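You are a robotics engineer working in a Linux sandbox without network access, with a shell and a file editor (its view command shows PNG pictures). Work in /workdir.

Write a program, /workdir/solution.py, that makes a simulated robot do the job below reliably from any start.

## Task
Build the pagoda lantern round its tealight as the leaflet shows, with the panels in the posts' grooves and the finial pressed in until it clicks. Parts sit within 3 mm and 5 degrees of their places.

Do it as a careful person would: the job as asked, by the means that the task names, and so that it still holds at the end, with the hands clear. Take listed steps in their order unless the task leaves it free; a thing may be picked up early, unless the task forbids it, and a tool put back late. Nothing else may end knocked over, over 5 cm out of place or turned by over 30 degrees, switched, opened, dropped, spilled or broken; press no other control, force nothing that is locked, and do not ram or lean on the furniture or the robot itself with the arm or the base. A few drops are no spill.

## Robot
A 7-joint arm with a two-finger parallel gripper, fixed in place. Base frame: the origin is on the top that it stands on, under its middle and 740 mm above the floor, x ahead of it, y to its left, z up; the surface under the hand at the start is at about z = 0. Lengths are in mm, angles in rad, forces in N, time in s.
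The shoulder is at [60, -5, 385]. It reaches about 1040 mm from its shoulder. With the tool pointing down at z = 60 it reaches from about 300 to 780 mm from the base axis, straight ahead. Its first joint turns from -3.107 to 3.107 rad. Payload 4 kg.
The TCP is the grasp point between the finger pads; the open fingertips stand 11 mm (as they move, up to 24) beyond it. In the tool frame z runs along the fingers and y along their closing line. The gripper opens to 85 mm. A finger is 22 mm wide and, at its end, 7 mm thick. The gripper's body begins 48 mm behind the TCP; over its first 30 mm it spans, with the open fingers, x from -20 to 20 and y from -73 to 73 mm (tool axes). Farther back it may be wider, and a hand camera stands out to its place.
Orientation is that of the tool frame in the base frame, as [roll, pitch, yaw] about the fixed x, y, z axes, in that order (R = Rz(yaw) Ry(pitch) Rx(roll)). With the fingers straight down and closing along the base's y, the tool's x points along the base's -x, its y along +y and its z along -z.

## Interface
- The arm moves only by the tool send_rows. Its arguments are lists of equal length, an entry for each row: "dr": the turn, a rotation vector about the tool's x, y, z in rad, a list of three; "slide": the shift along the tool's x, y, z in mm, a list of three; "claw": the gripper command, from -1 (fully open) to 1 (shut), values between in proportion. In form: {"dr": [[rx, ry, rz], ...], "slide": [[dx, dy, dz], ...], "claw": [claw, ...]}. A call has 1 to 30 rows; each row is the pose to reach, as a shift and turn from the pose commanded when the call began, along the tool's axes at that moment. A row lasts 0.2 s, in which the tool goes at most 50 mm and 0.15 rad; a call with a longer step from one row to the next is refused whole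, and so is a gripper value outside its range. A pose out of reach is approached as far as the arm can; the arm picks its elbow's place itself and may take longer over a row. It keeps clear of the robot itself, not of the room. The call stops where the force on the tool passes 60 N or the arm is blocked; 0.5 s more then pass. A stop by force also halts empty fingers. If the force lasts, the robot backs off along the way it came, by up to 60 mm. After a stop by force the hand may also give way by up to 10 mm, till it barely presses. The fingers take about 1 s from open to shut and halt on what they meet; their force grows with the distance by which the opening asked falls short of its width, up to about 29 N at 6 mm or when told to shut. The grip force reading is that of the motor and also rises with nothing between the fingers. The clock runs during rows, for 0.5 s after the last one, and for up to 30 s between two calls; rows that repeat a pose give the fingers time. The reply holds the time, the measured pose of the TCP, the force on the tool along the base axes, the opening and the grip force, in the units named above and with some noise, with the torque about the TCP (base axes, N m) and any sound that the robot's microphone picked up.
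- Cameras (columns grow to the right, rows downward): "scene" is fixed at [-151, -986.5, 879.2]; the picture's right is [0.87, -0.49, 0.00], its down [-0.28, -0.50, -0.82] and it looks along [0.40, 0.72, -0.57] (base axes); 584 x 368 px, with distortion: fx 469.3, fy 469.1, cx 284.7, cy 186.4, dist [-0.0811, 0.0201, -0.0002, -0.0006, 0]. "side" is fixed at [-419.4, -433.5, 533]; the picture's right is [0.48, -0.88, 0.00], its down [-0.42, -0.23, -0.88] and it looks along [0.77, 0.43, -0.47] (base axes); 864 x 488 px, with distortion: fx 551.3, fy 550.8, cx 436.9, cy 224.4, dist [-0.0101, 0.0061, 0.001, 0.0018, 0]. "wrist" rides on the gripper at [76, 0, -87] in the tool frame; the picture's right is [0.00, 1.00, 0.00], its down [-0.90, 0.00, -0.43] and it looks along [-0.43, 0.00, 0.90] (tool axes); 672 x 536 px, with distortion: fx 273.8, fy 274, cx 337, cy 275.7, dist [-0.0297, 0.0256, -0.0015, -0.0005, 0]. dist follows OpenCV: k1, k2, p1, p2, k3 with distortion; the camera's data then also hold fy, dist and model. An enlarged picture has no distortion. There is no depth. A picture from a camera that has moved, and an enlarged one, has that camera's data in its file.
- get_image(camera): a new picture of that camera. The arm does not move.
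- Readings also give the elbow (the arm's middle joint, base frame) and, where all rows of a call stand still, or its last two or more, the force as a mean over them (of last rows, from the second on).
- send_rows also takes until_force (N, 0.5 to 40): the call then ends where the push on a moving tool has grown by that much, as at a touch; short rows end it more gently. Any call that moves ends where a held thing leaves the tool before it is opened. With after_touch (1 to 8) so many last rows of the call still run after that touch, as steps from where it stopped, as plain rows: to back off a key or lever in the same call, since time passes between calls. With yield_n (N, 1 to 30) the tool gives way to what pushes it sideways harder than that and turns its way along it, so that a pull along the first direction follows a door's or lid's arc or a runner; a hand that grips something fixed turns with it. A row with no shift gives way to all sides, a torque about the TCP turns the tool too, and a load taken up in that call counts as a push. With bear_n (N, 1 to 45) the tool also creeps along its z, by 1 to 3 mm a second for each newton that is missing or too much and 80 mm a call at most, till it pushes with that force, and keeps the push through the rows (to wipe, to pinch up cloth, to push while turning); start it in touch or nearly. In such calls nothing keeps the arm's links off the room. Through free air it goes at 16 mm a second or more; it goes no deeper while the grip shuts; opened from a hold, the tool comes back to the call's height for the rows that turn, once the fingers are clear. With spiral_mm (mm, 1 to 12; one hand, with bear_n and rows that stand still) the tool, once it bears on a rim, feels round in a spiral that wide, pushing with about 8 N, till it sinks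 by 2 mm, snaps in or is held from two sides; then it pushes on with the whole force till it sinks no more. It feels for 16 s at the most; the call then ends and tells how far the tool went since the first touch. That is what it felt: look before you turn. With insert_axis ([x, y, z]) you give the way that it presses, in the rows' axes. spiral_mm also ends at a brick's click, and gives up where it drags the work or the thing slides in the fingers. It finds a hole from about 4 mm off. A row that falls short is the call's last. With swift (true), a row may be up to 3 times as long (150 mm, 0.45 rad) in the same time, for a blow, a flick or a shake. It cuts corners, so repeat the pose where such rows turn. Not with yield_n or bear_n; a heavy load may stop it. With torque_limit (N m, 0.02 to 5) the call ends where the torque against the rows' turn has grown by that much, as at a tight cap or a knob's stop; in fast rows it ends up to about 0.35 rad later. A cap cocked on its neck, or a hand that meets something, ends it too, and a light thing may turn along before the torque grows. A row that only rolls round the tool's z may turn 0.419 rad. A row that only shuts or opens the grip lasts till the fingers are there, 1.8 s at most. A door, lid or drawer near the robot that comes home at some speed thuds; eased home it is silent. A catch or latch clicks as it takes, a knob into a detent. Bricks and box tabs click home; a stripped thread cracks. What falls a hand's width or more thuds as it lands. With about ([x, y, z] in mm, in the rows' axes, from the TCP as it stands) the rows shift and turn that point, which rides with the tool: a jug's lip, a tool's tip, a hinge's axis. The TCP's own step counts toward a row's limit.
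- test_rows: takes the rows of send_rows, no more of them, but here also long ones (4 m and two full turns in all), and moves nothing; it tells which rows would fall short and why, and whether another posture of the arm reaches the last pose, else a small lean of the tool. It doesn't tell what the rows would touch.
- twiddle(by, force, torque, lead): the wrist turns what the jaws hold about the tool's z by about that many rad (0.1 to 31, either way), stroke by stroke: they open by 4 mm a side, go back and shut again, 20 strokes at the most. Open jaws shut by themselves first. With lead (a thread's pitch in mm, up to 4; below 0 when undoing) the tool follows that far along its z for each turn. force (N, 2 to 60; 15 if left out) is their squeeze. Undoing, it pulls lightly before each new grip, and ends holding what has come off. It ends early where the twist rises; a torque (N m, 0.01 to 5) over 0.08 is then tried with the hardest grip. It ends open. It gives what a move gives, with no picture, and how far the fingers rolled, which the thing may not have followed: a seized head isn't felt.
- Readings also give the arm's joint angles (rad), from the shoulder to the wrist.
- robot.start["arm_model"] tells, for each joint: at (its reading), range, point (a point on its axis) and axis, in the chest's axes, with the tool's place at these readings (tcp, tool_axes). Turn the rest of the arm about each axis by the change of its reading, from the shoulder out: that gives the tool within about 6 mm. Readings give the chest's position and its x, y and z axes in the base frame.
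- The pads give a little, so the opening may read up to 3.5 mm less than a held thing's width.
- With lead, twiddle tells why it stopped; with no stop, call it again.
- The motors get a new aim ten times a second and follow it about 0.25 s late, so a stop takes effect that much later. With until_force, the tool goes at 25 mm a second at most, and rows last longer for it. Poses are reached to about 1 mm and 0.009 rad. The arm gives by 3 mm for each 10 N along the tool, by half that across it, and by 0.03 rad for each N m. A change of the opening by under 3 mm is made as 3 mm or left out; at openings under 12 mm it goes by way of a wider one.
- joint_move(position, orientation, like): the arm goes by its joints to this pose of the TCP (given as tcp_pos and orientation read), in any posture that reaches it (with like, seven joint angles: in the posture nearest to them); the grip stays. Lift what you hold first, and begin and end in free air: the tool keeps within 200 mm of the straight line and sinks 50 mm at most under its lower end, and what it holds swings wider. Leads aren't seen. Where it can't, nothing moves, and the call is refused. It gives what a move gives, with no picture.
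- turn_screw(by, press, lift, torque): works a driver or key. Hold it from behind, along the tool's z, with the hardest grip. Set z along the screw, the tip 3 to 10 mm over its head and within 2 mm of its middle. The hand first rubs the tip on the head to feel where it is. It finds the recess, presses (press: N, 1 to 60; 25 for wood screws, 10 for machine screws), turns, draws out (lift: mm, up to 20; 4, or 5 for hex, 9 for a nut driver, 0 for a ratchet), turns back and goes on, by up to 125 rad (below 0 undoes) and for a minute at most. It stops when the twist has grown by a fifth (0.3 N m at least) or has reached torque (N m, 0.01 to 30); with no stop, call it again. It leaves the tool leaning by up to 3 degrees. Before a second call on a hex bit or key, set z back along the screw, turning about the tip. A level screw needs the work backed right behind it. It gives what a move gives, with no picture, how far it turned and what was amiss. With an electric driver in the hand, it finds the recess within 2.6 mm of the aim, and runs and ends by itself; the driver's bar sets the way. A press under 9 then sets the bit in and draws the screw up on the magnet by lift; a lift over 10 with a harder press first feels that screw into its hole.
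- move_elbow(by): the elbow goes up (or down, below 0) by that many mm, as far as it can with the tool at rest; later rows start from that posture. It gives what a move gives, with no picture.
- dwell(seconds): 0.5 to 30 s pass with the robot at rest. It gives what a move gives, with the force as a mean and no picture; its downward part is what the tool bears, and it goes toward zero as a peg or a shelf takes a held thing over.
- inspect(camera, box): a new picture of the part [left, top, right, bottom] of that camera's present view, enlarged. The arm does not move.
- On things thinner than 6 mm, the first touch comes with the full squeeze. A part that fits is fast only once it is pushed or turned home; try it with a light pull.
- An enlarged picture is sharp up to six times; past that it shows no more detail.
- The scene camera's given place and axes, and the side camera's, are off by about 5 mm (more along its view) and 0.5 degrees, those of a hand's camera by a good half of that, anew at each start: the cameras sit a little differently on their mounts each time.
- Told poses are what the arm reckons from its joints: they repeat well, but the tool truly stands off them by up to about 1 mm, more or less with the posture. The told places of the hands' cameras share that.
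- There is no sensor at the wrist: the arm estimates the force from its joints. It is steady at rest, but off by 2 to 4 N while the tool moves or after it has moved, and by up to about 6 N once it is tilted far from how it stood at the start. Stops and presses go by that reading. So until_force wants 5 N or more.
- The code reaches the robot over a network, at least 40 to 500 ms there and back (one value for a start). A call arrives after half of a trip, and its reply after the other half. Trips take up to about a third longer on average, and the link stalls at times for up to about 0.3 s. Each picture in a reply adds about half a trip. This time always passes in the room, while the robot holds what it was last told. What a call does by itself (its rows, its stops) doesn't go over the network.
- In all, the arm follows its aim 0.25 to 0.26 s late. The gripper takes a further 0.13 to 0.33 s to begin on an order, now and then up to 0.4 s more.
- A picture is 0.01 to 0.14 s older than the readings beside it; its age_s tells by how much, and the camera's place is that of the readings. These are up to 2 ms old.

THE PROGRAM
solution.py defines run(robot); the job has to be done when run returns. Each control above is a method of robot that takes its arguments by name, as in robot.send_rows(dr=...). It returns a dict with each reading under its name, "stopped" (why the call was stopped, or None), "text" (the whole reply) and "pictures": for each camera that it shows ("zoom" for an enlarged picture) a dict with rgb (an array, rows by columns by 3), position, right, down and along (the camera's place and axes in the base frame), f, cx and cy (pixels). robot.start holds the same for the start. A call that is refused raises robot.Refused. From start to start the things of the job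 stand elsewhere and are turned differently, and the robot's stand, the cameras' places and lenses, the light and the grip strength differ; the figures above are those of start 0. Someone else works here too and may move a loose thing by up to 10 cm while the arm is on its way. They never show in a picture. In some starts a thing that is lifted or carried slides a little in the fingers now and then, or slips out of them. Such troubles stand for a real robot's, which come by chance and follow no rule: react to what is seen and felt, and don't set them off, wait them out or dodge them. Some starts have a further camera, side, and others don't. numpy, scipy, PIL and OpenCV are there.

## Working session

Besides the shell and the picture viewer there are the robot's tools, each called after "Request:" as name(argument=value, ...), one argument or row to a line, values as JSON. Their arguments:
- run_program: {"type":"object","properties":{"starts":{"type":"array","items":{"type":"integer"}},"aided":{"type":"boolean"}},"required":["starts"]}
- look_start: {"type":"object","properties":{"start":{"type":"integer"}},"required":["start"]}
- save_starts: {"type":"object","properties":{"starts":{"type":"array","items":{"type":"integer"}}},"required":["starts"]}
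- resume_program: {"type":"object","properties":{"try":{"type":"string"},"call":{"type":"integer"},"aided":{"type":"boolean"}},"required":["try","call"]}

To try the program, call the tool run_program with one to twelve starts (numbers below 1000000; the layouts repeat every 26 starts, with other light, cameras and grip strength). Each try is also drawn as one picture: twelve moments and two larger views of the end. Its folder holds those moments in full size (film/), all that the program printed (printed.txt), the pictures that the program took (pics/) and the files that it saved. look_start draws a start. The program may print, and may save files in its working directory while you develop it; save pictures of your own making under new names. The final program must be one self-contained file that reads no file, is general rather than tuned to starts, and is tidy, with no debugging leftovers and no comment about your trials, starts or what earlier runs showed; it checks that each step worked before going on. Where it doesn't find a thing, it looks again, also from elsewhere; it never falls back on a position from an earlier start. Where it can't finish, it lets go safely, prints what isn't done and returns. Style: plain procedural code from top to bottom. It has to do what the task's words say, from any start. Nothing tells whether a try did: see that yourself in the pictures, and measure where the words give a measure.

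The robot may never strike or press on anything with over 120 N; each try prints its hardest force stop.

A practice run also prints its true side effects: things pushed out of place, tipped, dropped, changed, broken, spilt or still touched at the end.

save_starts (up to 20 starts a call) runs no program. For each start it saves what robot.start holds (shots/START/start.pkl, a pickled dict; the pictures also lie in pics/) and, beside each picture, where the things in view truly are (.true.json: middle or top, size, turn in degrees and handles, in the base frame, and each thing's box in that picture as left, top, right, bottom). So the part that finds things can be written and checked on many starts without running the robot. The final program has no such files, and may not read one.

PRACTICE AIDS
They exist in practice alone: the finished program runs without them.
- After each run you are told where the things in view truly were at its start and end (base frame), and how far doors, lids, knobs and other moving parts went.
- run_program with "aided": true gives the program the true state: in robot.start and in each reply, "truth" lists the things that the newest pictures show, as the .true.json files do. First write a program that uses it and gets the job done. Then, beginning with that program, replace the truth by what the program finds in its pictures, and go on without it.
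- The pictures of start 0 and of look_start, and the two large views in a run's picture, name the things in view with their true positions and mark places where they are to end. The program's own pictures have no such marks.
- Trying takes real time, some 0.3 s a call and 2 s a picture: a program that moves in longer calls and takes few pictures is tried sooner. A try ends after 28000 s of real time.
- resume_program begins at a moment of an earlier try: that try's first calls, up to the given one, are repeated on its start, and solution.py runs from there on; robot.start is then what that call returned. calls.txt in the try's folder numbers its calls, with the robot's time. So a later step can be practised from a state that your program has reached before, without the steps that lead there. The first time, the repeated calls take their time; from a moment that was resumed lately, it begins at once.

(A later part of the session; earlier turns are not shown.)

```bash
cd /workdir; sed -n 420,960p solution.py
```

```text
    out = np.where(((kind == RIM) & ~bounding)[:, None], face_b - face_a, between)
    across *= np.where((across * out).sum(axis=1) < 0, -1, 1)[:, None]
    bulge = np.where(bounding[:, None], across, between / norm(between)[:, None])
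    point = point + rounding[:, None] * (bulge - between)
    coloured = (kind == RIM) | ((kind != PLAIN) & bounding)
    keep = (bounding | ((facing_a > 0) & (kind != SMOOTH))) & (np.abs((way * view).sum(axis=1)) < 0.99)
    point, way, across, coloured = point[keep], way[keep], across[keep], coloured[keep]
    if 'balls' in model:
        more, out, along = ball_outlines(model['balls'], origin)
        point, way, across = np.vstack([point, more]), np.vstack([way, along]), np.vstack([across, out])
        coloured = np.r_[coloured, np.ones(len(more), bool)]
        ray = (point - origin) / norm(point - origin)[:, None]
        miss = norm(np.cross(model['balls'][:, :1] * Z - origin, ray[:, None]))
        keep = (miss > model['balls'][:, 1] - 0.1).all(axis=1)
        point, way, across, coloured = point[keep], way[keep], across[keep], coloured[keep]
    keep = ~hidden(origin, point + 0.15 * across, np.eye(4), model['solids'], -0.1)
    keep &= in_sight(pic, apply(T, point), others)
    point, way, across, coloured = point[keep], way[keep], across[keep], coloured[keep]
    uv = project(pic, apply(T, point))
    along = project(pic, apply(T, point + 0.1 * way)) - uv
    normal = along[:, ::-1] * (1, -1) / (norm(along)[:, None] + 1e-12)
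    normal *= np.where(((project(pic, apply(T, point + 0.1 * across)) - uv) * normal).sum(axis=1) < 0, -1, 1)[:, None]
    return point, uv, normal, coloured


def pixel_motion(pic, T, points):
    """How the points' pixels move with a small shift and turn of the frame T that they are given in."""
    C = inv(eye(pic)) @ T
    local = apply(C, points)
    moves = np.concatenate([np.tile(np.eye(3), (len(points), 1, 1)), np.cross(np.eye(3), points[:, None])], axis=1)
    moves = moves @ C[:3, :3].T
    depth = local[:, None, 2:]
    return (pic['f'] * (moves[..., :2] - local[:, None, :2] * moves[..., 2:] / depth) / depth).transpose(0, 2, 1)


def edge_offsets(pic, uv, normal, reach):
    """How far along each normal the nearest clear edge lies, in pixels, and how strong it is."""
    steps = np.arange(-np.ceil(reach) - 3, np.ceil(reach) + 3.1, 0.5)
    profile = 0
    for side in (-1.2, 0, 1.2):
        at = (uv[:, None] + steps[:, None] * normal[:, None] + side * normal[:, None, ::-1] * (1, -1)).astype(np.float32)
        profile = profile + cv2.remap(pic['rgb'], at[..., 0], at[..., 1], cv2.INTER_LINEAR, borderMode=cv2.BORDER_REPLICATE) / 3
    slope = norm(ndimage.gaussian_filter1d(profile, 1.4, axis=1, order=1, mode='nearest')) * 2
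    peak = (slope[:, 1:-1] >= slope[:, :-2]) & (slope[:, 1:-1] > slope[:, 2:]) & (np.abs(steps[1:-1]) <= reach)
    merit = np.where(peak, slope[:, 1:-1] * np.exp(-(steps[1:-1] / reach) ** 2), 0)
    best, row = merit.argmax(axis=1) + 1, np.arange(len(uv))
    before, at, after = slope[row, best - 1], slope[row, best], slope[row, best + 1]
    offset = steps[best] + 0.25 * np.clip((after - before) / (2 * at - before - after + 1e-6), -1, 1)
    shade = np.clip(130 / (profile.mean(axis=(1, 2)) + 10), 1, 1.8)
    return offset, np.where(merit.max(axis=1) > 0, at * shade, 0)


def edge_energy(pic, blur):
    key = ('energy', blur)
    if key not in pic:
        smooth = cv2.GaussianBlur(pic['rgb'], (0, 0), 0.8)
        gx, gy = cv2.Sobel(smooth, -1, 1, 0, scale=1 / 8), cv2.Sobel(smooth, -1, 0, 1, scale=1 / 8)
        xx, xy, yy = (gx * gx).sum(axis=2), (gx * gy).sum(axis=2), (gy * gy).sum(axis=2)
        field = np.dstack([xx - yy, 2 * xy]) / (xx + yy + 60)[..., None]
        pic[key] = cv2.GaussianBlur(field, (0, 0), blur) * np.float32(np.hypot(blur, 1.5) / 1.5)
    return pic[key]


def search(pics, model, frame, local, spread, others):
    """The frame near this one at which the edges and colour borders of the part that stands at
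    local in it agree best with the pictures."""
    rng = np.random.default_rng(0)
    centre, width = np.zeros(6), spread.copy()
    for _ in range(4):
        tries = centre + rng.uniform(-2, 2, (2500, 6)) * width
        tries[0] = centre
        merit, samples = np.zeros(len(tries)), 0
        now = frame @ twist(centre)
        for pic in pics:
            point, uv, normal, coloured = contour(pic, model, now @ local, others)
            some = rng.permutation(len(point))[:160]
            if len(some) < 6:
                continue
            point, uv, normal, coloured = point[some], uv[some], normal[some], coloured[some]
            motion = pixel_motion(pic, now, apply(local, point))
            blur = float(np.clip(np.round(0.3 * np.median(norm(np.einsum('nij,ni->nj', motion, normal) * width))), 1, 6))
            at = (uv + np.tensordot(tries - centre, motion, (1, 2))).astype(np.float32)
            double = np.c_[normal[:, 0] ** 2 - normal[:, 1] ** 2, 2 * normal[:, 0] * normal[:, 1]]
            merit += np.minimum((lookup(edge_energy(pic, blur), at) * double).sum(axis=2), 1).sum(axis=1)
            paint = cv2.GaussianBlur(colour(pic, model['colour']), (0, 0), 0.6 * blur)
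            out = normal[coloured] * (1 + blur)
            merit += 1.5 * np.maximum(lookup(paint, at[:, coloured] - out) - lookup(paint, at[:, coloured] + out), 0).sum(axis=1)
            samples += len(some)
        centre = tries[np.argmax(merit / max(samples, 1) - 0.008 * ((tries / spread) ** 2).sum(axis=1))]
        width = width * 0.42
    return frame @ twist(centre)


def fit(pics, name, T, prior, spread, others=(), coarse=True):
    """Fit a part to pictures. spread says how far it may be from T, as three shifts and three
    turns of the frame prior. Gives its pose, the share of its edges that were found, and the
    information matrix of that frame."""
    model, local = MODELS[name], inv(prior) @ T
    spread = np.r_[spread[:3], np.radians(spread[3:])]
    frame = search(pics, model, prior, local, spread, others) if coarse else prior
    share, information = 0.0, np.diag(spread ** -2)
    for reach in (4, 3, 2.5, 2, 2):
        rows, offsets, strengths = [], [], []
        for pic in pics:
            point, uv, normal, _ = contour(pic, model, frame @ local, others)
            if len(point):
                offset, strength = edge_offsets(pic, uv, normal, reach)
                rows.append(np.einsum('nij,ni->nj', pixel_motion(pic, frame, apply(local, point)), normal))
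                offsets.append(offset)
                strengths.append(strength)
        if sum(map(len, rows)) < 12:
            return T, 0.0, information
        rows, offsets, strengths = np.vstack(rows), np.concatenate(offsets), np.concatenate(strengths)
        trust, away, change = step_up(strengths, 3, 16), untwist(inv(prior) @ frame), np.zeros(6)
        for scale in (reach, 0.5 * reach, 0.35 * reach):
            weight = trust / (1 + ((offsets - rows @ change) / scale) ** 2) ** 2
            information = rows.T @ (rows * weight[:, None]) + np.diag(spread ** -2)
            change = np.linalg.solve(information, rows.T @ (weight * offsets) - away / spread ** 2)
        frame = frame @ twist(change)
        close = np.abs(offsets - rows @ change) < np.maximum(1.0, 0.25 * norm(rows[:, :3]))
        share = float(np.mean(close & (strengths > 5)))
    return frame @ local, share, information


# ---------------------------------------------------------------- the room

CELL, MAP_CORNER, MAP_CELLS = 10.0, np.array([-400.0, -900.0, 0.0]), (140, 180, 29)
MARGIN, SLIM_MARGIN = 14.0, 5.0  # from what the map holds; a fallen part may leave no more than the slim one


def grid_points(step, z=0.0):
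    """A grid over the mapped part of the room, indexed by x, then y."""
    xs, ys = (MAP_CORNER[i] + np.arange(0, MAP_CELLS[i] * CELL, step) for i in (0, 1))
    return np.stack(np.meshgrid(xs, ys, [z], indexing='ij'), axis=-1)[:, :, 0]


def wood_colour(pic):
    """The colour of the table in front of the robot, as this camera shows it."""
    ground = grid_points(CELL).reshape(-1, 3)
    ground = ground[(ground[:, 0] > 180) & (norm(ground) < 520)]
    ground = ground[in_sight(pic, ground)]
    r, g, b = np.log(lookup(cv2.GaussianBlur(pic['rgb'], (0, 0), 1.5), project(pic, ground)) + 6).T
    warm = r - b > np.percentile(r - b, 80) - 0.25
    return float(np.median((r - g)[warm])), float(np.median((g - b)[warm]))


def bare(pic):
    """Pixels that show wood: the table, a rack or the floor."""
    if 'bare' not in pic:
        glare = step_up(cv2.blur(np.float32(pic['rgb'][..., 0]), (5, 5)), 90, 150)
        wood = (cv2.GaussianBlur(tones(pic)[0], (0, 0), 1.0) > -0.12 - 0.14 * glare).astype(np.uint8)
        wood = cv2.morphologyEx(wood, cv2.MORPH_OPEN, np.ones((3, 3), np.uint8))
        count, labels, stats, _ = cv2.connectedComponentsWithStats(wood, connectivity=4)
        pic['bare'] = ((stats[:, cv2.CC_STAT_AREA] > 3500) & (np.arange(count) > 0))[labels]
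    return pic['bare']


def map_walls(pics):
    """The distance of each map cell from the edge of the region in which wood was seen."""
    ground = grid_points(CELL)
    for pic in pics:
        uv = project(pic, ground)
        S['table'] |= within(pic, uv, 2) & lookup(bare(pic), uv)
    seen = ndimage.binary_opening(S['table'], np.ones((4, 4))) | (norm(ground) < 120)
    room = np.zeros(seen.shape, np.uint8)
    cv2.fillConvexPoly(room, cv2.convexHull(cv2.findNonZero(seen.astype(np.uint8))), 1)
    S['walls'] = ndimage.distance_transform_edt(room) * CELL - CELL


def hull(name):
    return np.array(MODELS[name].get('hull', MODELS[name]['solids']))


def box_edges(boxes, step):
    """Points along the edges of boxes, about a step apart."""
    points = []
    for box in boxes:
        axes = [np.linspace(-half, half, 2 + int(2 * half / step)) for half in box[3:]]
        grid = np.stack(np.meshgrid(*axes), axis=-1).reshape(-1, 3)
        points.append(box[:3] + grid[(np.abs(grid) > box[3:] - 0.01).sum(axis=1) >= 2])
    return np.vstack(points)


def carve(pics):
    """Free the map's cells through which a picture shows wood or a known part, and all over bare table."""
    for pic in pics:
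        cells = np.argwhere(S['filled'])
        points = MAP_CORNER + cells * CELL
        origin, shown = eye(pic)[:3, 3], unmasked(pic)
        reach = np.where(bare(pic), 1e6, 0).astype(np.float32) * shown
        for thing in S['things'] if pic['hand'] is not None else ():
            ray = origin - thing['pose'][:3, 3]
            for box in apply(thing['pose'], corners(hull(thing['name']) + (0, 0, 0, 5, 5, 3))) if ray[2] > 0.75 * norm(ray) else ():
                reach = np.maximum(reach, fill_box(np.zeros_like(reach), pic, box, norm(box - origin).max() + 15) * shown)
        uv = project(pic, points)
        free = within(pic, uv, 2) & (norm(points - origin) < lookup(cv2.erode(reach, np.ones((3, 3))), uv))
        S['filled'][tuple(cells[free].T)] = False
    S['filled'] &= S['filled'][..., :1].copy()
    solid = ndimage.binary_opening(S['filled'], np.ones((2, 2, 2)))
    solid = np.pad(np.logical_or.accumulate(solid[..., ::-1], axis=2)[..., ::-1], ((0, 0), (0, 0), (0, 10)))
    S['distance'] = (ndimage.distance_transform_edt(~solid) * CELL).astype(np.float32)


def box_distance(points, T, boxes):
    beyond = np.abs(apply(inv(T), points)[..., None, :] - boxes[:, :3]) - boxes[:, 3:]
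    return (norm(np.maximum(beyond, 0)) + np.minimum(beyond.max(axis=-1), 0)).min(axis=-1)


def stand_distance(points):
    beside = norm(points[..., None, :2] - COLUMNS[:, :2]) - COLUMNS[:, 2]
    columns = np.maximum(beside, points[..., None, 2] - COLUMNS[:, 3]).min(axis=-1)
    return np.minimum(columns, box_distance(points, np.eye(4), np.array([PLATE, MAST_HEAD])))


def room_at(points, radii, skip=()):
    """How much room balls at these points have, less a margin for how well each obstacle is known."""
    cells = np.moveaxis((points - MAP_CORNER) / CELL, -1, 0)
    room = np.minimum(ndimage.map_coordinates(S['distance'], cells, order=1, mode='nearest') - S['margin'],
                      ndimage.map_coordinates(S['walls'], cells[:2], order=1, mode='nearest') - 10)
    room = np.minimum(room, points[..., 2] + 4)
    near = norm(points[..., :2] - (20, 50)) < 290 + radii
    room[near] = np.minimum(room[near], stand_distance(points[near]) - 4)
    solids = [(thing['pose'], hull(thing['name'])) for thing in S['things'] if not any(thing is s for s in skip)]
    for T, boxes in solids + S['racks']:
        near = norm(points - T[:3, 3]) < 160 + radii
        room[near] = np.minimum(room[near], box_distance(points[near], T, boxes))
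    return np.minimum(room - radii, 40)


# ---------------------------------------------------------------- the arm

SHOULDER, UPPER_ARM, FOREARM, HAND = np.array([60.0, 0.0, 385.0]), 421.0, 314.0, 309.5
FLIP, FINGER_BALLS = np.diag([1.0, -1.0, -1.0]), 32
FIRST_STEPS = np.pad([(0, 0, 0), (0, 0, 70), (0, 50, 0), (0, 0, 130), (0, -50, 0), (12, 20, 0), (-12, 20, 0)], ((0, 0), (0, 3)))


def mast_turn(bow):
    """How far the first joint turns toward the mast with the upper arm bowed so far. Its head meets a high elbow."""
    return 1.22 + 0.26 * step_up(bow, 0.55, 0.85)


def posture(hands):
    """Joint angles in rad, the wrist's distance from the shoulder, and the elbow. The elbow is up;
    toward the mast the first joint stays behind and the forearm swings on."""
    wrist = hands[:, :3, 3] - HAND * hands[:, :3, 2] - SHOULDER
    span = norm(wrist)
    d = np.clip(span, 150, UPPER_ARM + FOREARM - 1)
    q = np.zeros((len(hands), 7))
    q[:, 3] = np.arccos((d * d - UPPER_ARM ** 2 - FOREARM ** 2) / (2 * UPPER_ARM * FOREARM))
    along = (UPPER_ARM + FOREARM * np.cos(q[:, 3])) * span / d
    bow = np.arccos(wrist[:, 2] / span) - np.arccos(along / span)
    q[:, 0] = np.minimum(np.arctan2(wrist[:, 1], wrist[:, 0]), mast_turn(bow))
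    ahead = wrist[:, 0] * np.cos(q[:, 0]) + wrist[:, 1] * np.sin(q[:, 0])
    q[:, 1] = np.arctan2(ahead, wrist[:, 2]) - np.arccos(np.clip(along / np.hypot(ahead, wrist[:, 2]), -1, 1))
    upper_arm = Rotation.from_euler('ZY', q[:, :2])
    beyond = upper_arm.inv().apply(wrist)
    q[:, 2] = -np.arctan2(beyond[:, 1], beyond[:, 0])
    M = (upper_arm * Rotation.from_euler('ZY', q[:, 2:4] * (-1, 1))).inv().as_matrix() @ hands[:, :3, :3]
    q[:, 4] = -np.arctan2(M[:, 1, 2], M[:, 0, 2])
    q[:, 5] = np.arccos(np.clip(M[:, 2, 2], -1, 1))
    q[:, 6] = -np.arctan2(-M[:, 2, 1], M[:, 2, 0])
    return q, span, SHOULDER + upper_arm.apply(UPPER_ARM * Z)


def slack(hands):
    """How far these poses are from the arm's limits, in mm or about that; below 0 is out of reach."""
    q, span, _ = posture(hands)
    roll = q[:, 4] + q[:, 6]
    bent = np.min([2.0 - q[:, 5], q[:, 5] - 0.2, 2.9 - np.abs(q[:, 6]), 2.3 - np.abs(q[:, 4]), 2.95 - np.abs(roll)], axis=0)
    straight = np.minimum(0.7 - q[:, 5], 2.4 - np.abs(wrap(roll, 2 * np.pi)))
    angles = np.min([np.maximum(bent, np.minimum(straight, 0.1)), 2.1 + q[:, 0], 2 * (q[:, 1] - 0.08), 0.85 + q[:, 2]], axis=0)
    return np.min([span - 255, 728 - span, 100 * angles], axis=0)


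def hand_balls(gap):
    """The hand as balls (x, y, z, radius) in the tool's frame; the fingers' ends come first."""
    tip, inner = fingertip(gap), gap / 2
    balls = [(x, s * (inner + 3.7), tip - z, 3.7) for s in (1, -1) for x in (-7.6, 0, 7.6) for z in (3.4, 13, 23, 33)]
    balls += [(x, s * (inner + 8), tip - z, 6) for s in (1, -1) for x in (-4, 4) for z in (14, 27)]
    for s in (1, -1):
        balls += [(x, s * (inner + y), tip - z, 11) for x in (-9, 9) for y, z in ((11, 46), (21, 50))]
        balls += [(0, s * min(inner + 28, 54), -52, 21), (0, s * 50, -78, 22), (62, s * 25, -150, 26)]
    balls += [(0, 0, -68, 21), (0, 0, -105, 43), (80, 0, -100, 23), (52, 0, -112, 20), (-42, 0, -110, 20)]
    return np.array(balls + [(0, 0, z, 48) for z in (-145, -190, -235, -275, -HAND)])


def part_balls(name, grip):
    """A held part as small balls along the edges of its hull, in the tool's frame."""
    points = apply(grip, box_edges(hull(name), 32))
    return np.c_[points, np.zeros(len(points))]


def clearance(hands, balls, skip=()):
    """The least room of the hand's balls and the forearm at each of these poses."""
    elbow = posture(hands)[2]
    wrist = hands[:, :3, 3] - HAND * hands[:, :3, 2]
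    points = balls[:, :3] @ hands[:, :3, :3].transpose(0, 2, 1) + hands[:, None, :3, 3]
    along = (elbow - SHOULDER)[:, None] / UPPER_ARM
    nearest = SHOULDER + along * np.clip(((points - SHOULDER) * along).sum(axis=2), 0, UPPER_ARM)[..., None]
    own = (norm(points - nearest) - balls[:, 3] - 55).min(axis=1)
    forearm = wrist[:, None] + np.linspace(0.2, 1, 5)[:, None] * (elbow - wrist)[:, None]
    room = room_at(np.concatenate([points, forearm], axis=1), np.r_[balls[:, 3], np.full(5, 50.0)], skip)
    return np.minimum(room.min(axis=1), own)


def linkage(angles):
    """The tool's pose at these joint angles, which are told more finely than its orientation, and how
    it shifts and turns with each of them."""
    model, T, axes, points = S['model'], pose(z=SHOULDER[2]), [], []
    for axis, point, now, then in zip(model['axis'], np.array(model['point']), angles, model['at']):
        axes.append(T[:3, :3] @ axis)
        points.append(apply(T, point))
        T = T @ twist(np.r_[point, np.array(axis) * (now - then)]) @ pose(*-point)
    hand = pose(*apply(T, model['tcp']))
    hand[:3, :3] = Rotation.from_matrix(T[:3, :3] @ np.array(model['tool_axes']).T).as_matrix()
    return hand, np.hstack([np.cross(axes, hand[:3, 3] - points), axes]).T


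def steer():
    """Draw the reckoned aim of the arm toward the hand: a little within the joints' play, else wholly."""
    d = untwist(inv(S['aim']) @ S['hand'])
    gains = 0.25 + 0.75 * np.array([step_up(norm(d[:3]), 0.9, 1.6), step_up(norm(d[3:]), 0.007, 0.014)])
    S['aim'] = S['aim'] @ twist(d * np.repeat(gains, 3))


def note(reply, passed=None):
    """Take in the readings after a move through these poses. Gives the reason if it was stopped."""
    S['hand'] = linkage(reply['joint angles'])[0]
    S['hand'][:3, 3] = reply['tcp_pos']
    S['gap'], S['reply'] = reply['finger_gap'], reply
    S['clicked'] |= any(sound in str(reply.get('heard')) for sound in ('snap', 'click'))
    if passed is None:
        S['aim'] = S['hand']
    elif reply['stopped']:
        passed = np.concatenate([line(a, b, 0.5, 0.01) for a, b in zip([S['aim']] + passed, passed)])
        S['aim'] = passed[norm(passed[:, :3, 3] - S['hand'][:3, 3]).argmin()]
    else:
        S['aim'] = passed[-1]
    steer()
    return reply['stopped']


def follow(hands, **options):
    """Move through poses that lie a row apart and come to rest. Gives the reason if the move was stopped."""
    hands = list(hands) + [hands[-1]] * 3
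    while hands:
        hands[:1] = line(S['aim'], hands[0], 45, 0.14)
        rows = np.array([untwist(inv(S['aim']) @ T) for T in hands[:30]])
        count = int(np.argmax(np.r_[norm(rows[:, 3:]) > 2.6, True]))
        reply = S['robot'].send_rows(dr=rows[:count, 3:].tolist(), slide=rows[:count, :3].tolist(),
                                     claw=[S['claw']] * count, **options)
        if note(reply, hands[:count]):
            return reply['stopped']
        hands = hands[count:]
    return None


def line(start, end, step=30.0, turn=0.12):
    d = untwist(inv(start) @ end)
    count = int(max(1, np.ceil(norm(d[:3]) / step), np.ceil(norm(d[3:]) / turn)))
    return np.array([start @ twist(d * (k + 1) / count) for k in range(count)])


def go(end, step=30.0, **options):
    return follow(line(S['aim'], end, step), **options)


def set_gap(gap):
    """Ask for an opening and wait till the fingers are there or have met something."""
    S['claw'] = float(np.clip(1 - gap / 42.5, -1, 1))
    for _ in range(3):
        before = S['gap']
        follow([S['aim']])
        if abs(S['gap'] - gap) < 1.2 or abs(S['gap'] - before) < 0.3:
            break


def polar(T):
    """A pose as bearing and distance from the shoulder, height, two tilts and a spin."""
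    bearing = heading(T[:3, 3] - SHOULDER)
    R = pose(yaw=-bearing)[:3, :3] @ T[:3, :3] @ FLIP
    swing = np.degrees(turn_between(Z, R[:, 2]))
    spin = heading(Rotation.from_rotvec(-swing, degrees=True).apply(R[:, 0]))
    return np.array([bearing, norm(T[:2, 3] - SHOULDER[:2]), T[2, 3], swing[0], swing[1], spin])


def from_polar(c):
    zero = np.zeros(len(c))
    turn = Rotation.from_rotvec(c[:, :1] * Z, degrees=True)
    hands = np.tile(np.eye(4), (len(c), 1, 1))
    hands[:, :3, :3] = (turn * Rotation.from_rotvec(np.c_[c[:, 3:5], zero], degrees=True)
                        * Rotation.from_rotvec(c[:, 5:] * Z, degrees=True)).as_matrix() @ FLIP
    hands[:, :3, 3] = turn.apply(np.c_[c[:, 1], zero, c[:, 2]]) + SHOULDER * (1, 1, 0)
    return hands


def lifted(c, height, pull, keep):
    """That pose raised to the height, drawn in, with less tilt, and brought within reach."""
    c = np.r_[c[0], c[1] - pull, max(c[2], height), keep * c[3:5], c[5]]
    rise = c[2] + HAND * np.cos(np.radians(norm(c[3:5]))) - SHOULDER[2]
    behind = HAND * np.sin(np.radians(c[4]))
    c[1] = np.clip(c[1] + behind, 290 + 75 * step_up(rise, 150, 330), np.sqrt(705 ** 2 - rise ** 2)) - behind
    return c


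def path_through(stops):
    rows = [stops[0][None]]
    for a, b in zip(stops, stops[1:]):
        d = b - a
        shift = norm(np.r_[np.radians(d[0]) * max(a[1], b[1]), d[1:3]])
        turn = abs(d[0] + d[5]) + np.radians(max(norm(a[3:5]), norm(b[3:5]))) * abs(d[0]) + norm(d[3:5])
        count = int(np.ceil(max(shift / 32, turn / 7, abs(d[0]) / 7, abs(d[5]) / 7)))
        rows.append(a + d * np.arange(1, count + 1)[:, None] / max(count, 1))
    return from_polar(np.vstack(rows))


def best_path(options, ends, balls, skip):
    """The first of these lists of stops that keeps ample room, else the best one, and its rating.
    Near the journey's ends a path may be as tight as they are."""
    tight, least = clearance(ends, balls, skip), min(0, slack(ends)[0]) - 1
    best, best_rating = None, -np.inf
    for stops in options:
        hands = path_through(stops)
        if slack(hands).min() < least:
            continue
        fine = np.concatenate([hands, hands[1:]])
        fine[len(hands):, :3, 3] = (hands[1:, :3, 3] + hands[:-1, :3, 3]) / 2
        room = clearance(fine, balls, skip)
        wanted = (tight + 0.15 * norm(fine[:, None, :3, 3] - ends[:, :3, 3])).min(axis=1)
        rating = (room - np.minimum(wanted, 22)).min()
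        if rating > best_rating and (room > np.minimum(wanted - 3, 2)).all():
            best, best_rating = stops, rating
        if best_rating > -3:
            break
    return best, best_rating


def ways_up(T, height):
    """Lists of stops that lead from a pose up to the height, with a first step aside or back along the fingers."""
    c = polar(T)
    back = np.array([polar(T @ pose(z=-distance)) for distance in (0, 50, 100, 160)])
    back[:, 5] = np.unwrap(back[:, 5], period=360)
    starts = [[c, c + step] for step in FIRST_STEPS] + [list(back[:count]) for count in (2, 3, 4)]
    return [stops + [lifted(stops[-1], height, pull, keep)] for stops in starts for pull in (0, 100, 200)
            for keep in (0, 1)[:1 + (norm(c[3:5]) > 8)]]


def route(start, end, balls, skip=()):
    """A path of rows between two poses that keeps clear of everything, or None."""
    a, b, ends = polar(start), polar(end), np.array([start, end])
    lowest = 150 + (balls[:, 2] + balls[:, 3]).max()
    direct = norm(start[:3, 3] - end[:3, 3]) < 130 or min(a[2], b[2]) > lowest
    best, best_rating = best_path([[a, b]] * bool(direct), ends, balls, skip)
    for height in np.arange(lowest, lowest + 190, 45):
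        if best_rating > -3:
            break
        up, down = (best_path(ways_up(T, height), ends, balls, skip)[0] for T in ends)
        if up and down:
            detours = [[]] + [[lifted(c, height, pull, 0) for c in (up[-1], down[-1])] for pull in (0, 100, 200, 300)]
            stops, rating = best_path([up + detour + down[::-1] for detour in detours], ends, balls, skip)
            if rating > best_rating:
                best, best_rating = stops, rating
    return path_through(best)[1:] if best else None


def load_balls():
    """The balls of the hand as it is now, with what it holds, and the things that they leave out."""
    held = S['held']
    if held is None:
        return hand_balls(max(S['gap'], 42.5 * (1 - S['claw']))), ()
    return np.vstack([hand_balls(S['gap']), part_balls(held['name'], S['grip'])]), (held,)


def straighten():
    """Take the usual posture by a joint move that ends where the hand is. False if that is refused."""
    try:
        note(S['robot'].joint_move(position=S['reply']['tcp_pos'], like=posture(S['hand'][None])[0][0].tolist(),
                                   orientation=Rotation.from_matrix(S['hand'][:3, :3]).as_euler('xyz').tolist()))
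    except S['robot'].Refused:
        return False
    return True


def turn_left(angles):
    """How far the first joint may still turn toward the mast."""
    return mast_turn(angles[1]) + 0.14 - angles[0]


def mind_elbow():
    """Bring the elbow away from the mast, or back up over the hand."""
    if turn_left(S['reply']['joint angles']) < 0.08 and clearance(S['hand'][None], *load_balls())[0] > 20:
        straighten()
    for _ in range(2):
        turn, _, swing = S['reply']['joint angles'][:3]
        if swing > (0.3 if turn > 1.2 else 0.5) or (swing < -0.5 and turn < 0.8):
            try:
                note(S['robot'].move_elbow(by=250), [S['aim']])
            except S['robot'].Refused:
                break


def safe_rows(hands):
    """How many of these poses the arm can pass, moving its joints as little as it can, before its
    elbow swings toward the mast."""
    angles = np.array(S['reply']['joint angles'])
    for count, hand in enumerate(np.repeat(hands, 2, axis=0)):
        T, motion = linkage(angles)
        angles += np.linalg.pinv(motion) @ np.r_[hand[:3, 3] - T[:3, 3], untwist(hand @ inv(T))[3:]]
        if turn_left(angles) < 0:
            return max(count // 2, 1)
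    return len(hands)


def travel(end):
    """Go to a pose by a clear route. False if there is none or the arm did not get there.
    The elbow swings out as the hand spins, so it is minded before the descent and near the mast."""
    hands = route(S['hand'], end, *load_balls())
    if hands is None or not len(hands):
        return hands is not None
    descent = len(hands) - int(np.argmax(hands[::-1, 2, 3] > hands[:, 2, 3].max() - 1))
    for leg in np.split(hands, [descent] if descent < len(hands) - 2 else []):
        while len(leg):
            count = safe_rows(leg)
            if follow(leg[:count]):
                return False
            mind_elbow()
            leg = leg[count:]
    return norm(S['hand'][:3, 3] - end[:3, 3]) < 10


def draw_in():
    """From where the hand stands at first, go up and inward, unwind the wrist and straighten the arm."""
    here, wrist = polar(S['hand']), np.degrees(S['reply']['joint angles'][6])
    here[5] = wrist + wrap(here[5] - wrist)
    there = np.r_[np.clip(here[0], -50, 50), 400, max(here[2], 380), 0, 0, np.clip(here[5], -110, 110)]
    follow(path_through([here, there])[1:])
    if not straighten():
        mind_elbow()


# ---------------------------------------------------------------- finding parts in wide pictures
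```

```bash
cd /workdir; cat dev/src/70_handle.py
```

```text
# ---------------------------------------------------------------- taking parts
# A pinch: the point on the part between the pads, how far toward the part's foot the fingertips
# may go from there, the part's width, the openings asked before and for the grip, the turn of the
# closing line from the part's y, and how far short of its seat the part is let go. The tealight
# is a thin cup that the full squeeze would dent.

Pinch = namedtuple('Pinch', 'point room width opening grip turn short', defaults=(0, 0, 0))
PINCH = {'tealight': Pinch(13 * Z, 5.5, 38, 48, 34.5), 'post': Pinch(103 * Z, 30, 16, 26),
         'panel': Pinch(86 * Z, 30, 3, 13), 'large roof': Pinch(49 * Z, 7.5, 54, 64),
         'upper storey': Pinch(38 * Z, 20, 42, 52), 'small roof': Pinch(40 * Z, 7, 24, 34),
         'finial': Pinch(FINIAL_BALL * Z, 10, 21.6, 44, short=3)}
SKEW_PINCH = {'upper storey': Pinch(38 * Z, 20, 58, 68), 'finial': PINCH['finial']}
FALLEN_PINCH = {'post': [Pinch(z * Z, 30, 16, 26) for z in (110, 86, 70)],
                'panel': [Pinch(z * Z, 30, PANEL_WIDTH, 85, turn=90, short=129 - z) for z in (84, 66)]}
LEANS = (0, *(s * lean for lean in (8, *range(16, 71, 6)) for s in (1, -1)))
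PAD_POINTS = np.array([(0, inward) for inward in np.arange(11, 4, -0.5)] + [(s * across, 4.5) for across in range(1, 9) for s in (1, -1)])
Way = namedtuple('Way', 'cost thing pose pinch pick goal')


def backed(hands, distance):
    return hands @ pose(z=-distance)


def overreach(hand, down, room):
    """By how much the fingertips pass the room in that direction, for each of the pad points."""
    x, _, z = down @ hand[:3, :3]
    return np.maximum(11 * abs(x) - PAD_POINTS[:, 0] * x + PAD_POINTS[:, 1] * z - room, 0)


def grasps(name, T, pinch, skews=(0,)):
    """The poses of the hand at which it could pinch a part at T, the part's poses in the hand, and
    how unhandy each is. A part that is pinched at a skew is taken to turn square to the pads."""
    point = apply(T, pinch.point)
    height = point[2] - RACK_TOP * (outline(name, T)[:, 2].min() > RACK_TOP - 6)
    axes = np.array([(T @ variant @ pose(yaw=pinch.turn))[:3, 1] for variant in variants(name)])
    axes = axes[np.abs(axes[:, 2]) < np.clip(np.abs(axes[:, 2]).min() + 0.2, 0.45 * (MODELS[name]['turns'] > 0), 0.72)]
    hands, grips, costs = [], [], []
    for skew, axis, lean in product(skews, axes, LEANS):
        roll = -np.degrees(np.arcsin(axis[2]))
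        hand = pose(*point, heading(axis) + 90 + skew, 0, 180 + roll) @ pose(pitch=-lean)
        table = overreach(hand, -Z, height - min(1.5, height - 2) - abs(axis[2]) * (pinch.width / 2 + 10))
        foot = overreach(hand, -T[:3, 2], pinch.room)
        best = np.argmin(10 * table + foot)
        across, inward = PAD_POINTS[best]
        hands.append(raised(hand, max(table[best], foot[best] * (tilt(T) < 30))) @ pose(-across, 0, inward - fingertip(pinch.width)))
        grips.append(inv(hands[-1]) @ pose(*point, skew) @ pose(*-point) @ T)
        costs.append(0.3 * abs(lean) + 0.5 * abs(skew) + 0.5 * abs(roll))
    return np.array(hands).reshape(-1, 4, 4), np.array(grips).reshape(-1, 4, 4), np.array(costs)


def trouble(hands, thing, pinch, rise):
    """How awkward it is to work on the thing at each of these poses and to leave; infinite where it can't be done."""
    cost = np.full(len(hands), np.inf)
    stages = [hands, backed(hands, 25), backed(hands, 50), pose(z=rise) @ hands]
    reach = np.min([slack(stage) for stage in stages], axis=0)
    good, balls = (reach > 0) & (hands[:, 2, 2] < 0), hand_balls(pinch.opening)
    if good.any():
        tips = np.vstack([balls[:FINGER_BALLS], hand_balls(pinch.width)[:FINGER_BALLS]])
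        fingers = np.min([clearance(stage[good], tips, (thing,)) for stage in stages], axis=0)
        body = np.min([clearance(stage[good], balls[FINGER_BALLS:], (thing,)) for stage in stages], axis=0)
        spin = np.degrees(np.abs(posture(hands[good])[0][:, 6]))
        cost[good] = np.where((fingers > 0.3) & (body > 2), 0.4 * np.maximum(30 - reach[good], 0) + 0.02 * spin
                              + np.maximum(16 - body, 0) + np.maximum(6 - fingers, 0), np.inf)
    return cost


def place_trouble(goals, grips, thing, pinch, rise):
    """The same for putting the thing down, by grip and goal. A view along a long part shows it poorly."""
    hands = (pose(z=pinch.short) @ np.array(goals)[None] @ inv(grips)[:, None])
    cost, level = np.full(hands.shape[:2], np.inf), np.abs(hands[..., 2, 1]) < 0.2
    hands = hands[level]
    if len(hands):
        slant = np.degrees(np.arccos(np.clip(-hands[:, 2, 2], -1, 1)))
        end_on = (thing['name'] in ('post', 'panel')) & (hands[:, 2, 0] > 0.5)
        cost[level] = trouble(hands, thing, pinch, rise) + 0.3 * slant + 0.3 * np.maximum(slant - 60, 0) + 12 * end_on
    return cost


def holds_on(thing, skewed=False):
    """The ways to take a thing where it is: its pose, a pinch, and the hand's poses, grips and costs."""
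    name, poses = thing['name'], [thing['pose']]
    pinches = [(PINCH[name], (0,))]
    if name in LENGTH and tilt(thing['pose']) > 45:
        poses.append(end_for_end(name, thing['pose']))
    if tilt(thing['pose']) > 15:
        pinches += [(pinch, (0,)) for pinch in FALLEN_PINCH.get(name, ())]
    if skewed and name in SKEW_PINCH:
        pinches.append((SKEW_PINCH[name], (11, -11, 22, -22, 33, -33, 45, -45)))
    holds = []
    for T, (pinch, skews) in product(poses, pinches):
        picks, grips, cost = grasps(name, T, pinch, skews)
        if len(picks):
            cost += trouble(picks, thing, pinch, 30 if in_rack(thing) else 8) + 8 * (pinch is not PINCH[name])
            for failed in thing.get('failed', ()):
                cost += 25 * (norm((picks[:, :3, :3] - failed[:3, :3]).reshape(-1, 9)) < 0.45)
            good = cost < np.inf
            holds += [(T, pinch, picks[good], grips[good], cost[good])] * bool(good.any())
    return holds


def accessible(hand, balls, thing):
    """Whether a route leads to that pose from high over the table."""
    high = from_polar(np.array([(np.clip(polar(hand)[0], -50, 50), 420, 400, 0, 0, 0)]))[0]
    return route(high, hand, balls, (thing,)) is not None


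def plan(thing, holds, goals, rise):
    """The best way to bring a thing to one of the goals, or None. An awkward one is checked for a route."""
    ways = []
    for T, pinch, picks, grips, cost in holds:
        cost = cost[:, None] + place_trouble(goals, grips, thing, pinch, rise)
        for pick, goal in zip(*np.unravel_index(np.argsort(cost, axis=None)[:8], cost.shape)):
            over = raised(goals[goal], rise) @ inv(grips[pick])
            balls = np.vstack([hand_balls(pinch.width), part_balls(thing['name'], grips[pick])])
            if cost[pick, goal] < 30 or (cost[pick, goal] < np.inf and accessible(over, balls, thing)):
                ways.append(Way(cost[pick, goal], thing, T, pinch, picks[pick], goal))
                log('plan', thing['name'], 'cost', cost[pick, goal], 'pick', polar(picks[pick]).round(), 'place', polar(over).round())
                break
    return min(ways, key=lambda way: way.cost, default=None)


def squared(name, pinch, grip):
    """The pose in the hand that a part has taken as the pads shut on it, unless it has jammed askew."""
    point = apply(grip, pinch.point)
    axis = max(((grip @ variant @ pose(yaw=pinch.turn))[:3, 1] for variant in variants(name)), key=lambda a: a[1])
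    jammed = name == 'upper storey' and S['gap'] > PINCH[name].width + 2
    return pose(point[0], 0, point[2]) @ twist(np.r_[0, 0, 0, turn_between(axis, Y) * (not jammed)]) @ pose(*-point) @ grip


def pinching(name, pinch):
    return max(PINCH[name].width - 4, 1.2) < S['gap'] < pinch.width + 2 and S['reply']['grasp_force'] > 2.5


def holding():
    """Whether the part is still between the fingers. One that is not is let out of the reckoning."""
    thing = S['held']
    if thing is not None and not pinching(thing['name'], S['pinch']):
        log('LOST', thing['name'], desc(S['hand']), 'true', true_of(thing))
        thing['pose'], S['held'] = S['hand'] @ S['grip'], None
    return S['held'] is not None


def lift():
    """Draw the held part up till it is clear of what it stood in, or as far as the stand allows."""
    thing, start = S['held'], S['aim']
    up = (start @ S['grip'])[:3, 2] if 3 < tilt(start @ S['grip']) < 40 else Z
    rises = np.r_[4:25:4, 30:120:8]
    hands, balls = np.array([shifted(start, rise * up) for rise in rises]), load_balls()[0]
    under = (stand_distance(apply(start, balls[:, :3]) + rises[:, None, None] * up) - balls[:, 3]).min(axis=1) < 5
    free = (clearance(hands, part_balls(thing['name'], S['grip']), (thing,)) > 7) & (rises >= 16)
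    follow(hands[:min(free.argmax() + 1 if free.any() else 7, max(under.argmax(), 1) if under.any() else len(hands))])


def take(way):
    """Pinch a thing and lift it. Gives 'held', 'moved' if it is not where it was, 'lost' if it slips out, or 'failed'."""
    _, thing, T, pinch, pick, _ = way
    name, offset, thing['pose'] = thing['name'], inv(T) @ pick, T
    top = outline(name, T)[:, 2].max()
    lowest = apply(pick, [(x, 0, fingertip(pinch.opening)) for x in (-11, 11)])[:, 2].min()
    back = min((top + 10 - lowest) / -pick[2, 2], 50)
    thing.setdefault('failed', []).append(pick)
    set_gap(pinch.opening)
    if not travel(backed(pick, back)):
        log('NO ROUTE to pick', polar(S['hand']).round())
        return 'failed'
    T, share = measure(thing, snap(outline(name, T, 8)), 2, 3)
    log('take', name, desc(T), 'moved', untwist(inv(thing['pose']) @ T)[:3], share, 'true', true_of(thing))
    if share < 0.45:
        return 'moved'
    thing['pose'] = T
    pick = T @ offset
    go(backed(pick, back))
    stopped = follow(np.concatenate([line(S['aim'], backed(pick, 5), 5), line(backed(pick, 5), pick, 1.7)]), until_force=8)
    if not stopped or norm(S['hand'][:3, 3] - pick[:3, 3]) < 2:
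        set_gap(pinch.grip)
        log('gap', S['gap'], S['reply']['grasp_force'], untwist(inv(pick) @ S['hand'])[:3])
        if pinching(name, pinch):
            S.update(held=thing, pinch=pinch, grip=squared(name, pinch, inv(S['hand']) @ T))
            thing['failed'] = []
            lift()
            return 'held' if holding() else 'lost'
    log('TAKE FAILED', stopped, untwist(inv(pick) @ S['hand'])[:3])
    set_gap(pinch.opening)
    go(backed(pick, back), 10)
    return 'failed'


# ---------------------------------------------------------------- putting parts in place

DITHER = [(0, 0), (0, 0), (0, 0), (1, 0), (-1, 0), (0, 0.8), (0, -0.8), (2, 0), (-2, 0), (3, 0), (-3, 0), (0, 1.6), (0, -1.6)]
OUTCOME = {True: 'placed', False: 'failed', None: 'lost'}


def see_held(pic, felt=False):
    """Measure how the held part sits in the fingers, in which it may have slid down. If the height of its
    foot was felt, only a much better match overrules that. Gives the share of it seen and whether it has slid."""
    thing = S['held']
    name, expected = thing['name'], S['hand'] @ S['grip']
    pads, foot = (pose(*apply(expected, point), heading(S['hand'][:3, 1]) - 90) for point in (S['pinch'].point, 0 * Z))
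    squeezed = S['hand'] @ np.diag([1, min(S['gap'] / PINCH[name].width, 1), 1, 1]) @ S['grip']
    tries = [(slide, pads, (0.5, 0.3, 2, 0.3, 0.8, 0.4), -0.02 * (slide < 0)) for slide in (0, -5, -10, -15)]
    tries += [(0, pads, (3, 0.5, 6, 0.5, 7, 1), -0.1)]
    tries += [(0, foot, (2, 0.3, 0.5, 0.3, 2, 0.4), 0.2), (0, foot, (3, 0.5, 0.6, 0.5, 7, 1), 0.1)] * felt
    fits = [fit([pic], name, raised(squeezed, slide), raised(frame, slide), spread, in_the_way(thing)) for slide, frame, spread, _ in tries]
    best = np.argmax([found[1] + favour for found, (*_, favour) in zip(fits, tries)])
    T, share, frame = fits[best][0] @ inv(squeezed) @ expected, fits[best][1], tries[best][1]
    d = untwist(inv(frame) @ T @ inv(expected) @ frame)
    log('held', name, d[:3], np.degrees(d[3:]), share, np.array([found[1] for found in fits]))
    if share > 0.45:
        S['grip'], thing['pose'] = inv(S['hand']) @ T, T
    return share, bool(share > 0.45 and frame is pads and abs(d[2]) > 2)


def move_lantern(base, T):
    """Take it that this part of the lantern stands at T, and the rest of the lantern with it."""
    change = T @ inv(base['pose'])
    for thing in S['things']:
        if thing.get('built'):
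            thing['pose'] = change @ thing['pose']


def see_base(pic, base):
    """Measure the part of the lantern that takes the next one. False if it is not where it was."""
    T, share = measure(base, pic, 1.5, 1.0)
    log('base', base['name'], desc(T), untwist(inv(base['pose']) @ T)[:3], share)
    if share > 0.45:
        move_lantern(base, T)
    return share > 0.45


def find_lantern():
    """Look for the lantern from above, as it may have been moved."""
    top = (built('large roof') or built('plinth'))[0]
    standing = [thing for thing in S['things'] if thing.get('built')]
    for spin in (0, 80, -80):
        if look_down_on(middle(top), 330, spin):
            pic = snap()
            everything, S['things'] = S['things'], [thing for thing in S['things'] if not thing.get('built')]
            poses = [T for _, T in guesses([pic], top['name'], 3, middle(top), 160, top['pose'][2, 3])]
            S['things'] = everything
            for T in [top['pose']] + poses:
                T = min((T @ variant for variant in variants(top['name'])), key=lambda V: norm(untwist(inv(top['pose']) @ V)[3:]))
                T, share = measure(dict(name=top['name'], pose=T), snap(outline(top['name'], T, 14)), 4, 6, (0,), standing)
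                log('lantern', desc(T), share)
                if share > 0.55:
                    move_lantern(top, T)
                    return True
    return False


def see_posts(pic):
    for post in built('post'):
        T, share, _ = fit([pic], 'post', post['pose'], post['pose'] @ pose(z=16), (0.3, 0.3, 0.15, 0.5, 0.5, 1.5), in_the_way(post))
        log('  post top', apply(inv(built('plinth')[0]['pose']) @ T, POST_LENGTH * Z), share)
        if share > 0.6:
            post['pose'] = T


def entry_pose(name, seat):
    """Where a part must be as it enters. The posts' heads lead the panels and the large roof."""
    if name not in ('panel', 'large roof'):
        return seat
    heads = np.array([apply(inv(seat) @ post['pose'], POST_LENGTH * Z)[:2] for post in built('post')])
    if name == 'panel':
        heads = heads[np.abs(heads[:, 1]) < 20]
    due = np.sign(heads) * SOCKET_AT * (1, name != 'panel')
    yaw = (due[:, 0] * heads[:, 1] - due[:, 1] * heads[:, 0]).sum() / (due ** 2).sum()
    return seat @ pose(*heads.mean(axis=0), 0, np.degrees(yaw))


def lower(entry, seat, depth):
    """Line the held part up over its place and lower it till it touches. Gives the height of its
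    foot over the seat."""
    out = inv(S['grip'])
    above = max((S['aim'] @ S['grip'])[2, 3] - entry[2, 3] - depth, 12)
    go(raised(entry, depth + above) @ out, 15)
    follow([raised(entry, depth + height) @ out for height in np.r_[above - 4:10:-4, 9, 7, 5.5, 4.5]], until_force=7)
    e = untwist(inv(entry) @ S['hand'] @ S['grip'])  # dev
    log('  lined up', e[:2], np.degrees(e[3:]))
    heights = np.r_[np.arange(depth + 3.5, depth - 3, -0.8), np.arange(depth - 3, 3, -4.8), np.arange(min(3, depth - 3), -4, -1)]
    way = untwist(inv(entry) @ seat)
    hands = np.array([raised(entry @ twist(way * np.clip(1 - h / depth, 0, 1)), h) @ out for h in heights if h > S['pinch'].short - 7])
    for force in (6, 12):
        stopped = follow(hands[min((hands[:, 2, 3] > S['aim'][2, 3]).sum(), len(hands) - 1):], until_force=force)
        e = untwist(inv(seat) @ S['hand'] @ S['grip'])
        log('  lowered', e[:3], np.degrees(e[3:]), bool(stopped), S['reply']['wrist_force'])
        if not (stopped and 2 < e[2] < depth - 3 and holding()):
            break
    return e[2]


def let_go():
    """Open the fingers and draw them back till they are clear of the part."""
    thing, opening = S['held'], S['pinch'].opening
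    thing['pose'], S['held'] = S['hand'] @ S['grip'], None
    points = apply(S['grip'], box_edges(hull(thing['name']), 5))
    between = points[np.abs(points[:, 0]) < 16, 2]
    set_gap(opening)
    go(backed(S['aim'], max(36, fingertip(0) + 4 - between.min(initial=0))), 6)


def seated(thing, seat, least):
    """Look whether a part sits in its place: True, False, or None if less than that share of it is seen there."""
    name = thing['name']
    for again in (False, True):
        if again and not look_down_on(apply(seat, PINCH[name].point), 220):
            break
        pic, frame = snap(outline(name, seat, 8)), seat @ pose(*PINCH[name].point / 2)
        T, share, _ = fit([pic], name, seat, frame, (0.8, 0.8, 1, 0.8, 0.8, 1), in_the_way(thing))
        if share < 0.85:
            other = fit([pic], name, seat, frame, (3, 3, 5, 6, 6, 4), in_the_way(thing))
            T, share = other[:2] if other[1] > share + 0.15 else (T, share)
        off = inv(seat) @ T
        log('placed', name, desc(off), share, 'true', true_of(dict(thing, pose=T)))
        if share > least:
            thing['pose'] = T
            return bool(norm(off[:2, 3]) < 2.8 and off[2, 3] < (7 if name == 'finial' else 2.8)
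                        and tilt(off) < {'post': 4.5, 'finial': 12}.get(name, 2.5))
    return None


def put(base, local, depth, view):
    """Put the held part on its base at that pose in the base's frame; it goes in by depth. Where its
    height in the fingers is in doubt, its foot is first set on the rim to feel that; a roof's is seen well.
    Gives 'placed', 'lost' or 'failed'."""
    thing = S['held']
    name, doubt, felt = thing['name'], False, False
    for dither in DITHER:
        over = raised(base['pose'] @ local, depth + view[2]) @ inv(S['grip'])
        away, outward = np.cross(over[:3, 1], Z), base['pose'][:3, :2] @ local[:2, 3] / SOCKET_AT
        aside = view[0] * away + view[1] * outward
        there = any(travel(shifted(over, part * aside)) for part in (1, 0.5, 0) if holding())
        if not holding():
            return 'lost'
        if not there:
            log('NO ROUTE to place', polar(S['hand']).round())
            return 'failed'
        thing['pose'] = S['hand'] @ S['grip']
        pic = snap(np.vstack([outline(name, thing['pose'], 3), outline(base['name'], base['pose'], 3)]))
        share, slid = see_held(pic, felt)
        felt = felt and not slid
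        doubt = (doubt or slid or share < 0.45) and not ('roof' in name and share > 0.65)
        base_hidden = S['pinch'].width == PANEL_WIDTH
        if not base_hidden and not see_base(pic, base):
            before = base['pose']
            if not find_lantern():
                return 'failed' if holding() else 'lost'
            if norm(before[:3, 3] - base['pose'][:3, 3]) > 3 or not travel(over):
                continue
        if name in ('panel', 'large roof'):
            see_posts(pic)
        feeling = doubt and not felt
        seat, on_rim = base['pose'] @ local, 5 * feeling * over[:3, 1]
        entry = shifted(entry_pose(name, seat), dither[0] * away + dither[1] * over[:3, 1])
        S['clicked'] = False
        height = lower(shifted(entry, on_rim), shifted(seat, on_rim), depth)
        if not holding():
            return OUTCOME[seated(thing, seat, 0.68)]
        if not feeling and height < (depth - 2.5 if felt else max(depth - 10, 2.5 + S['pinch'].short)):
            let_go()
            return OUTCOME[seated(thing, seat, 0.5)]
        log('MISSED', name, height, 'feeling' * feeling)
        doubt, felt = True, bool(feeling or height > depth - 2.5)
        if felt:
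            S['grip'] = inv(S['hand']) @ raised(S['hand'] @ S['grip'], depth - height)
        go(raised(S['aim'], view[2] + (0 if felt else depth - height)), 3)
    return 'failed'


def press_home(finial):
    """Press the finial's tip down with a shut fingertip till it clicks."""
    set_gap(0)
    for _ in range(3):
        if S['clicked']:
            break
        tip = apply(finial['pose'], 48 * Z)
        bearing = heading(tip - SHOULDER)
        hands = [hand_pose(tip, bearing + spin, lean) @ pose(0, 3.5, -fingertip(0))
                 for lean in (0, 8, -8, 16, -16) for spin in (0, 45, -45, 90, -90, 135, -135)]
        if not first_clear([raised(T, 22) for T in hands], 8):
            return False
        over = inv(finial['pose']) @ raised(S['aim'], -22)
        T, share, _ = fit([snap(outline('finial', finial['pose'], 12))], 'finial', finial['pose'], finial['pose'],
                          (0.8, 0.8, 1, 1.5, 1.5, 0.01), in_the_way(finial))
        log('finial', desc(T), share)
        touch = shifted(finial['pose'] @ over, (apply(T, 48 * Z) - tip) * (share > 0.5))
        go(raised(touch, 6), 5)
        go(raised(touch, -8), 1, until_force=6)
        log('touch', S['hand'][:3, 3] - touch[:3, 3], S['reply']['wrist_force'])
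        start = S['aim']
        for depth in np.arange(3, 18, 2.0):
            if S['reply']['wrist_force'][2] > (25 if S['clicked'] else 48) or go(raised(start, -depth), 1):
                break
            log('press', depth, S['hand'][:3, 3] - touch[:3, 3], S['reply']['wrist_force'], S['clicked'])
        go(raised(touch, 22), 4)
    return S['clicked']
```

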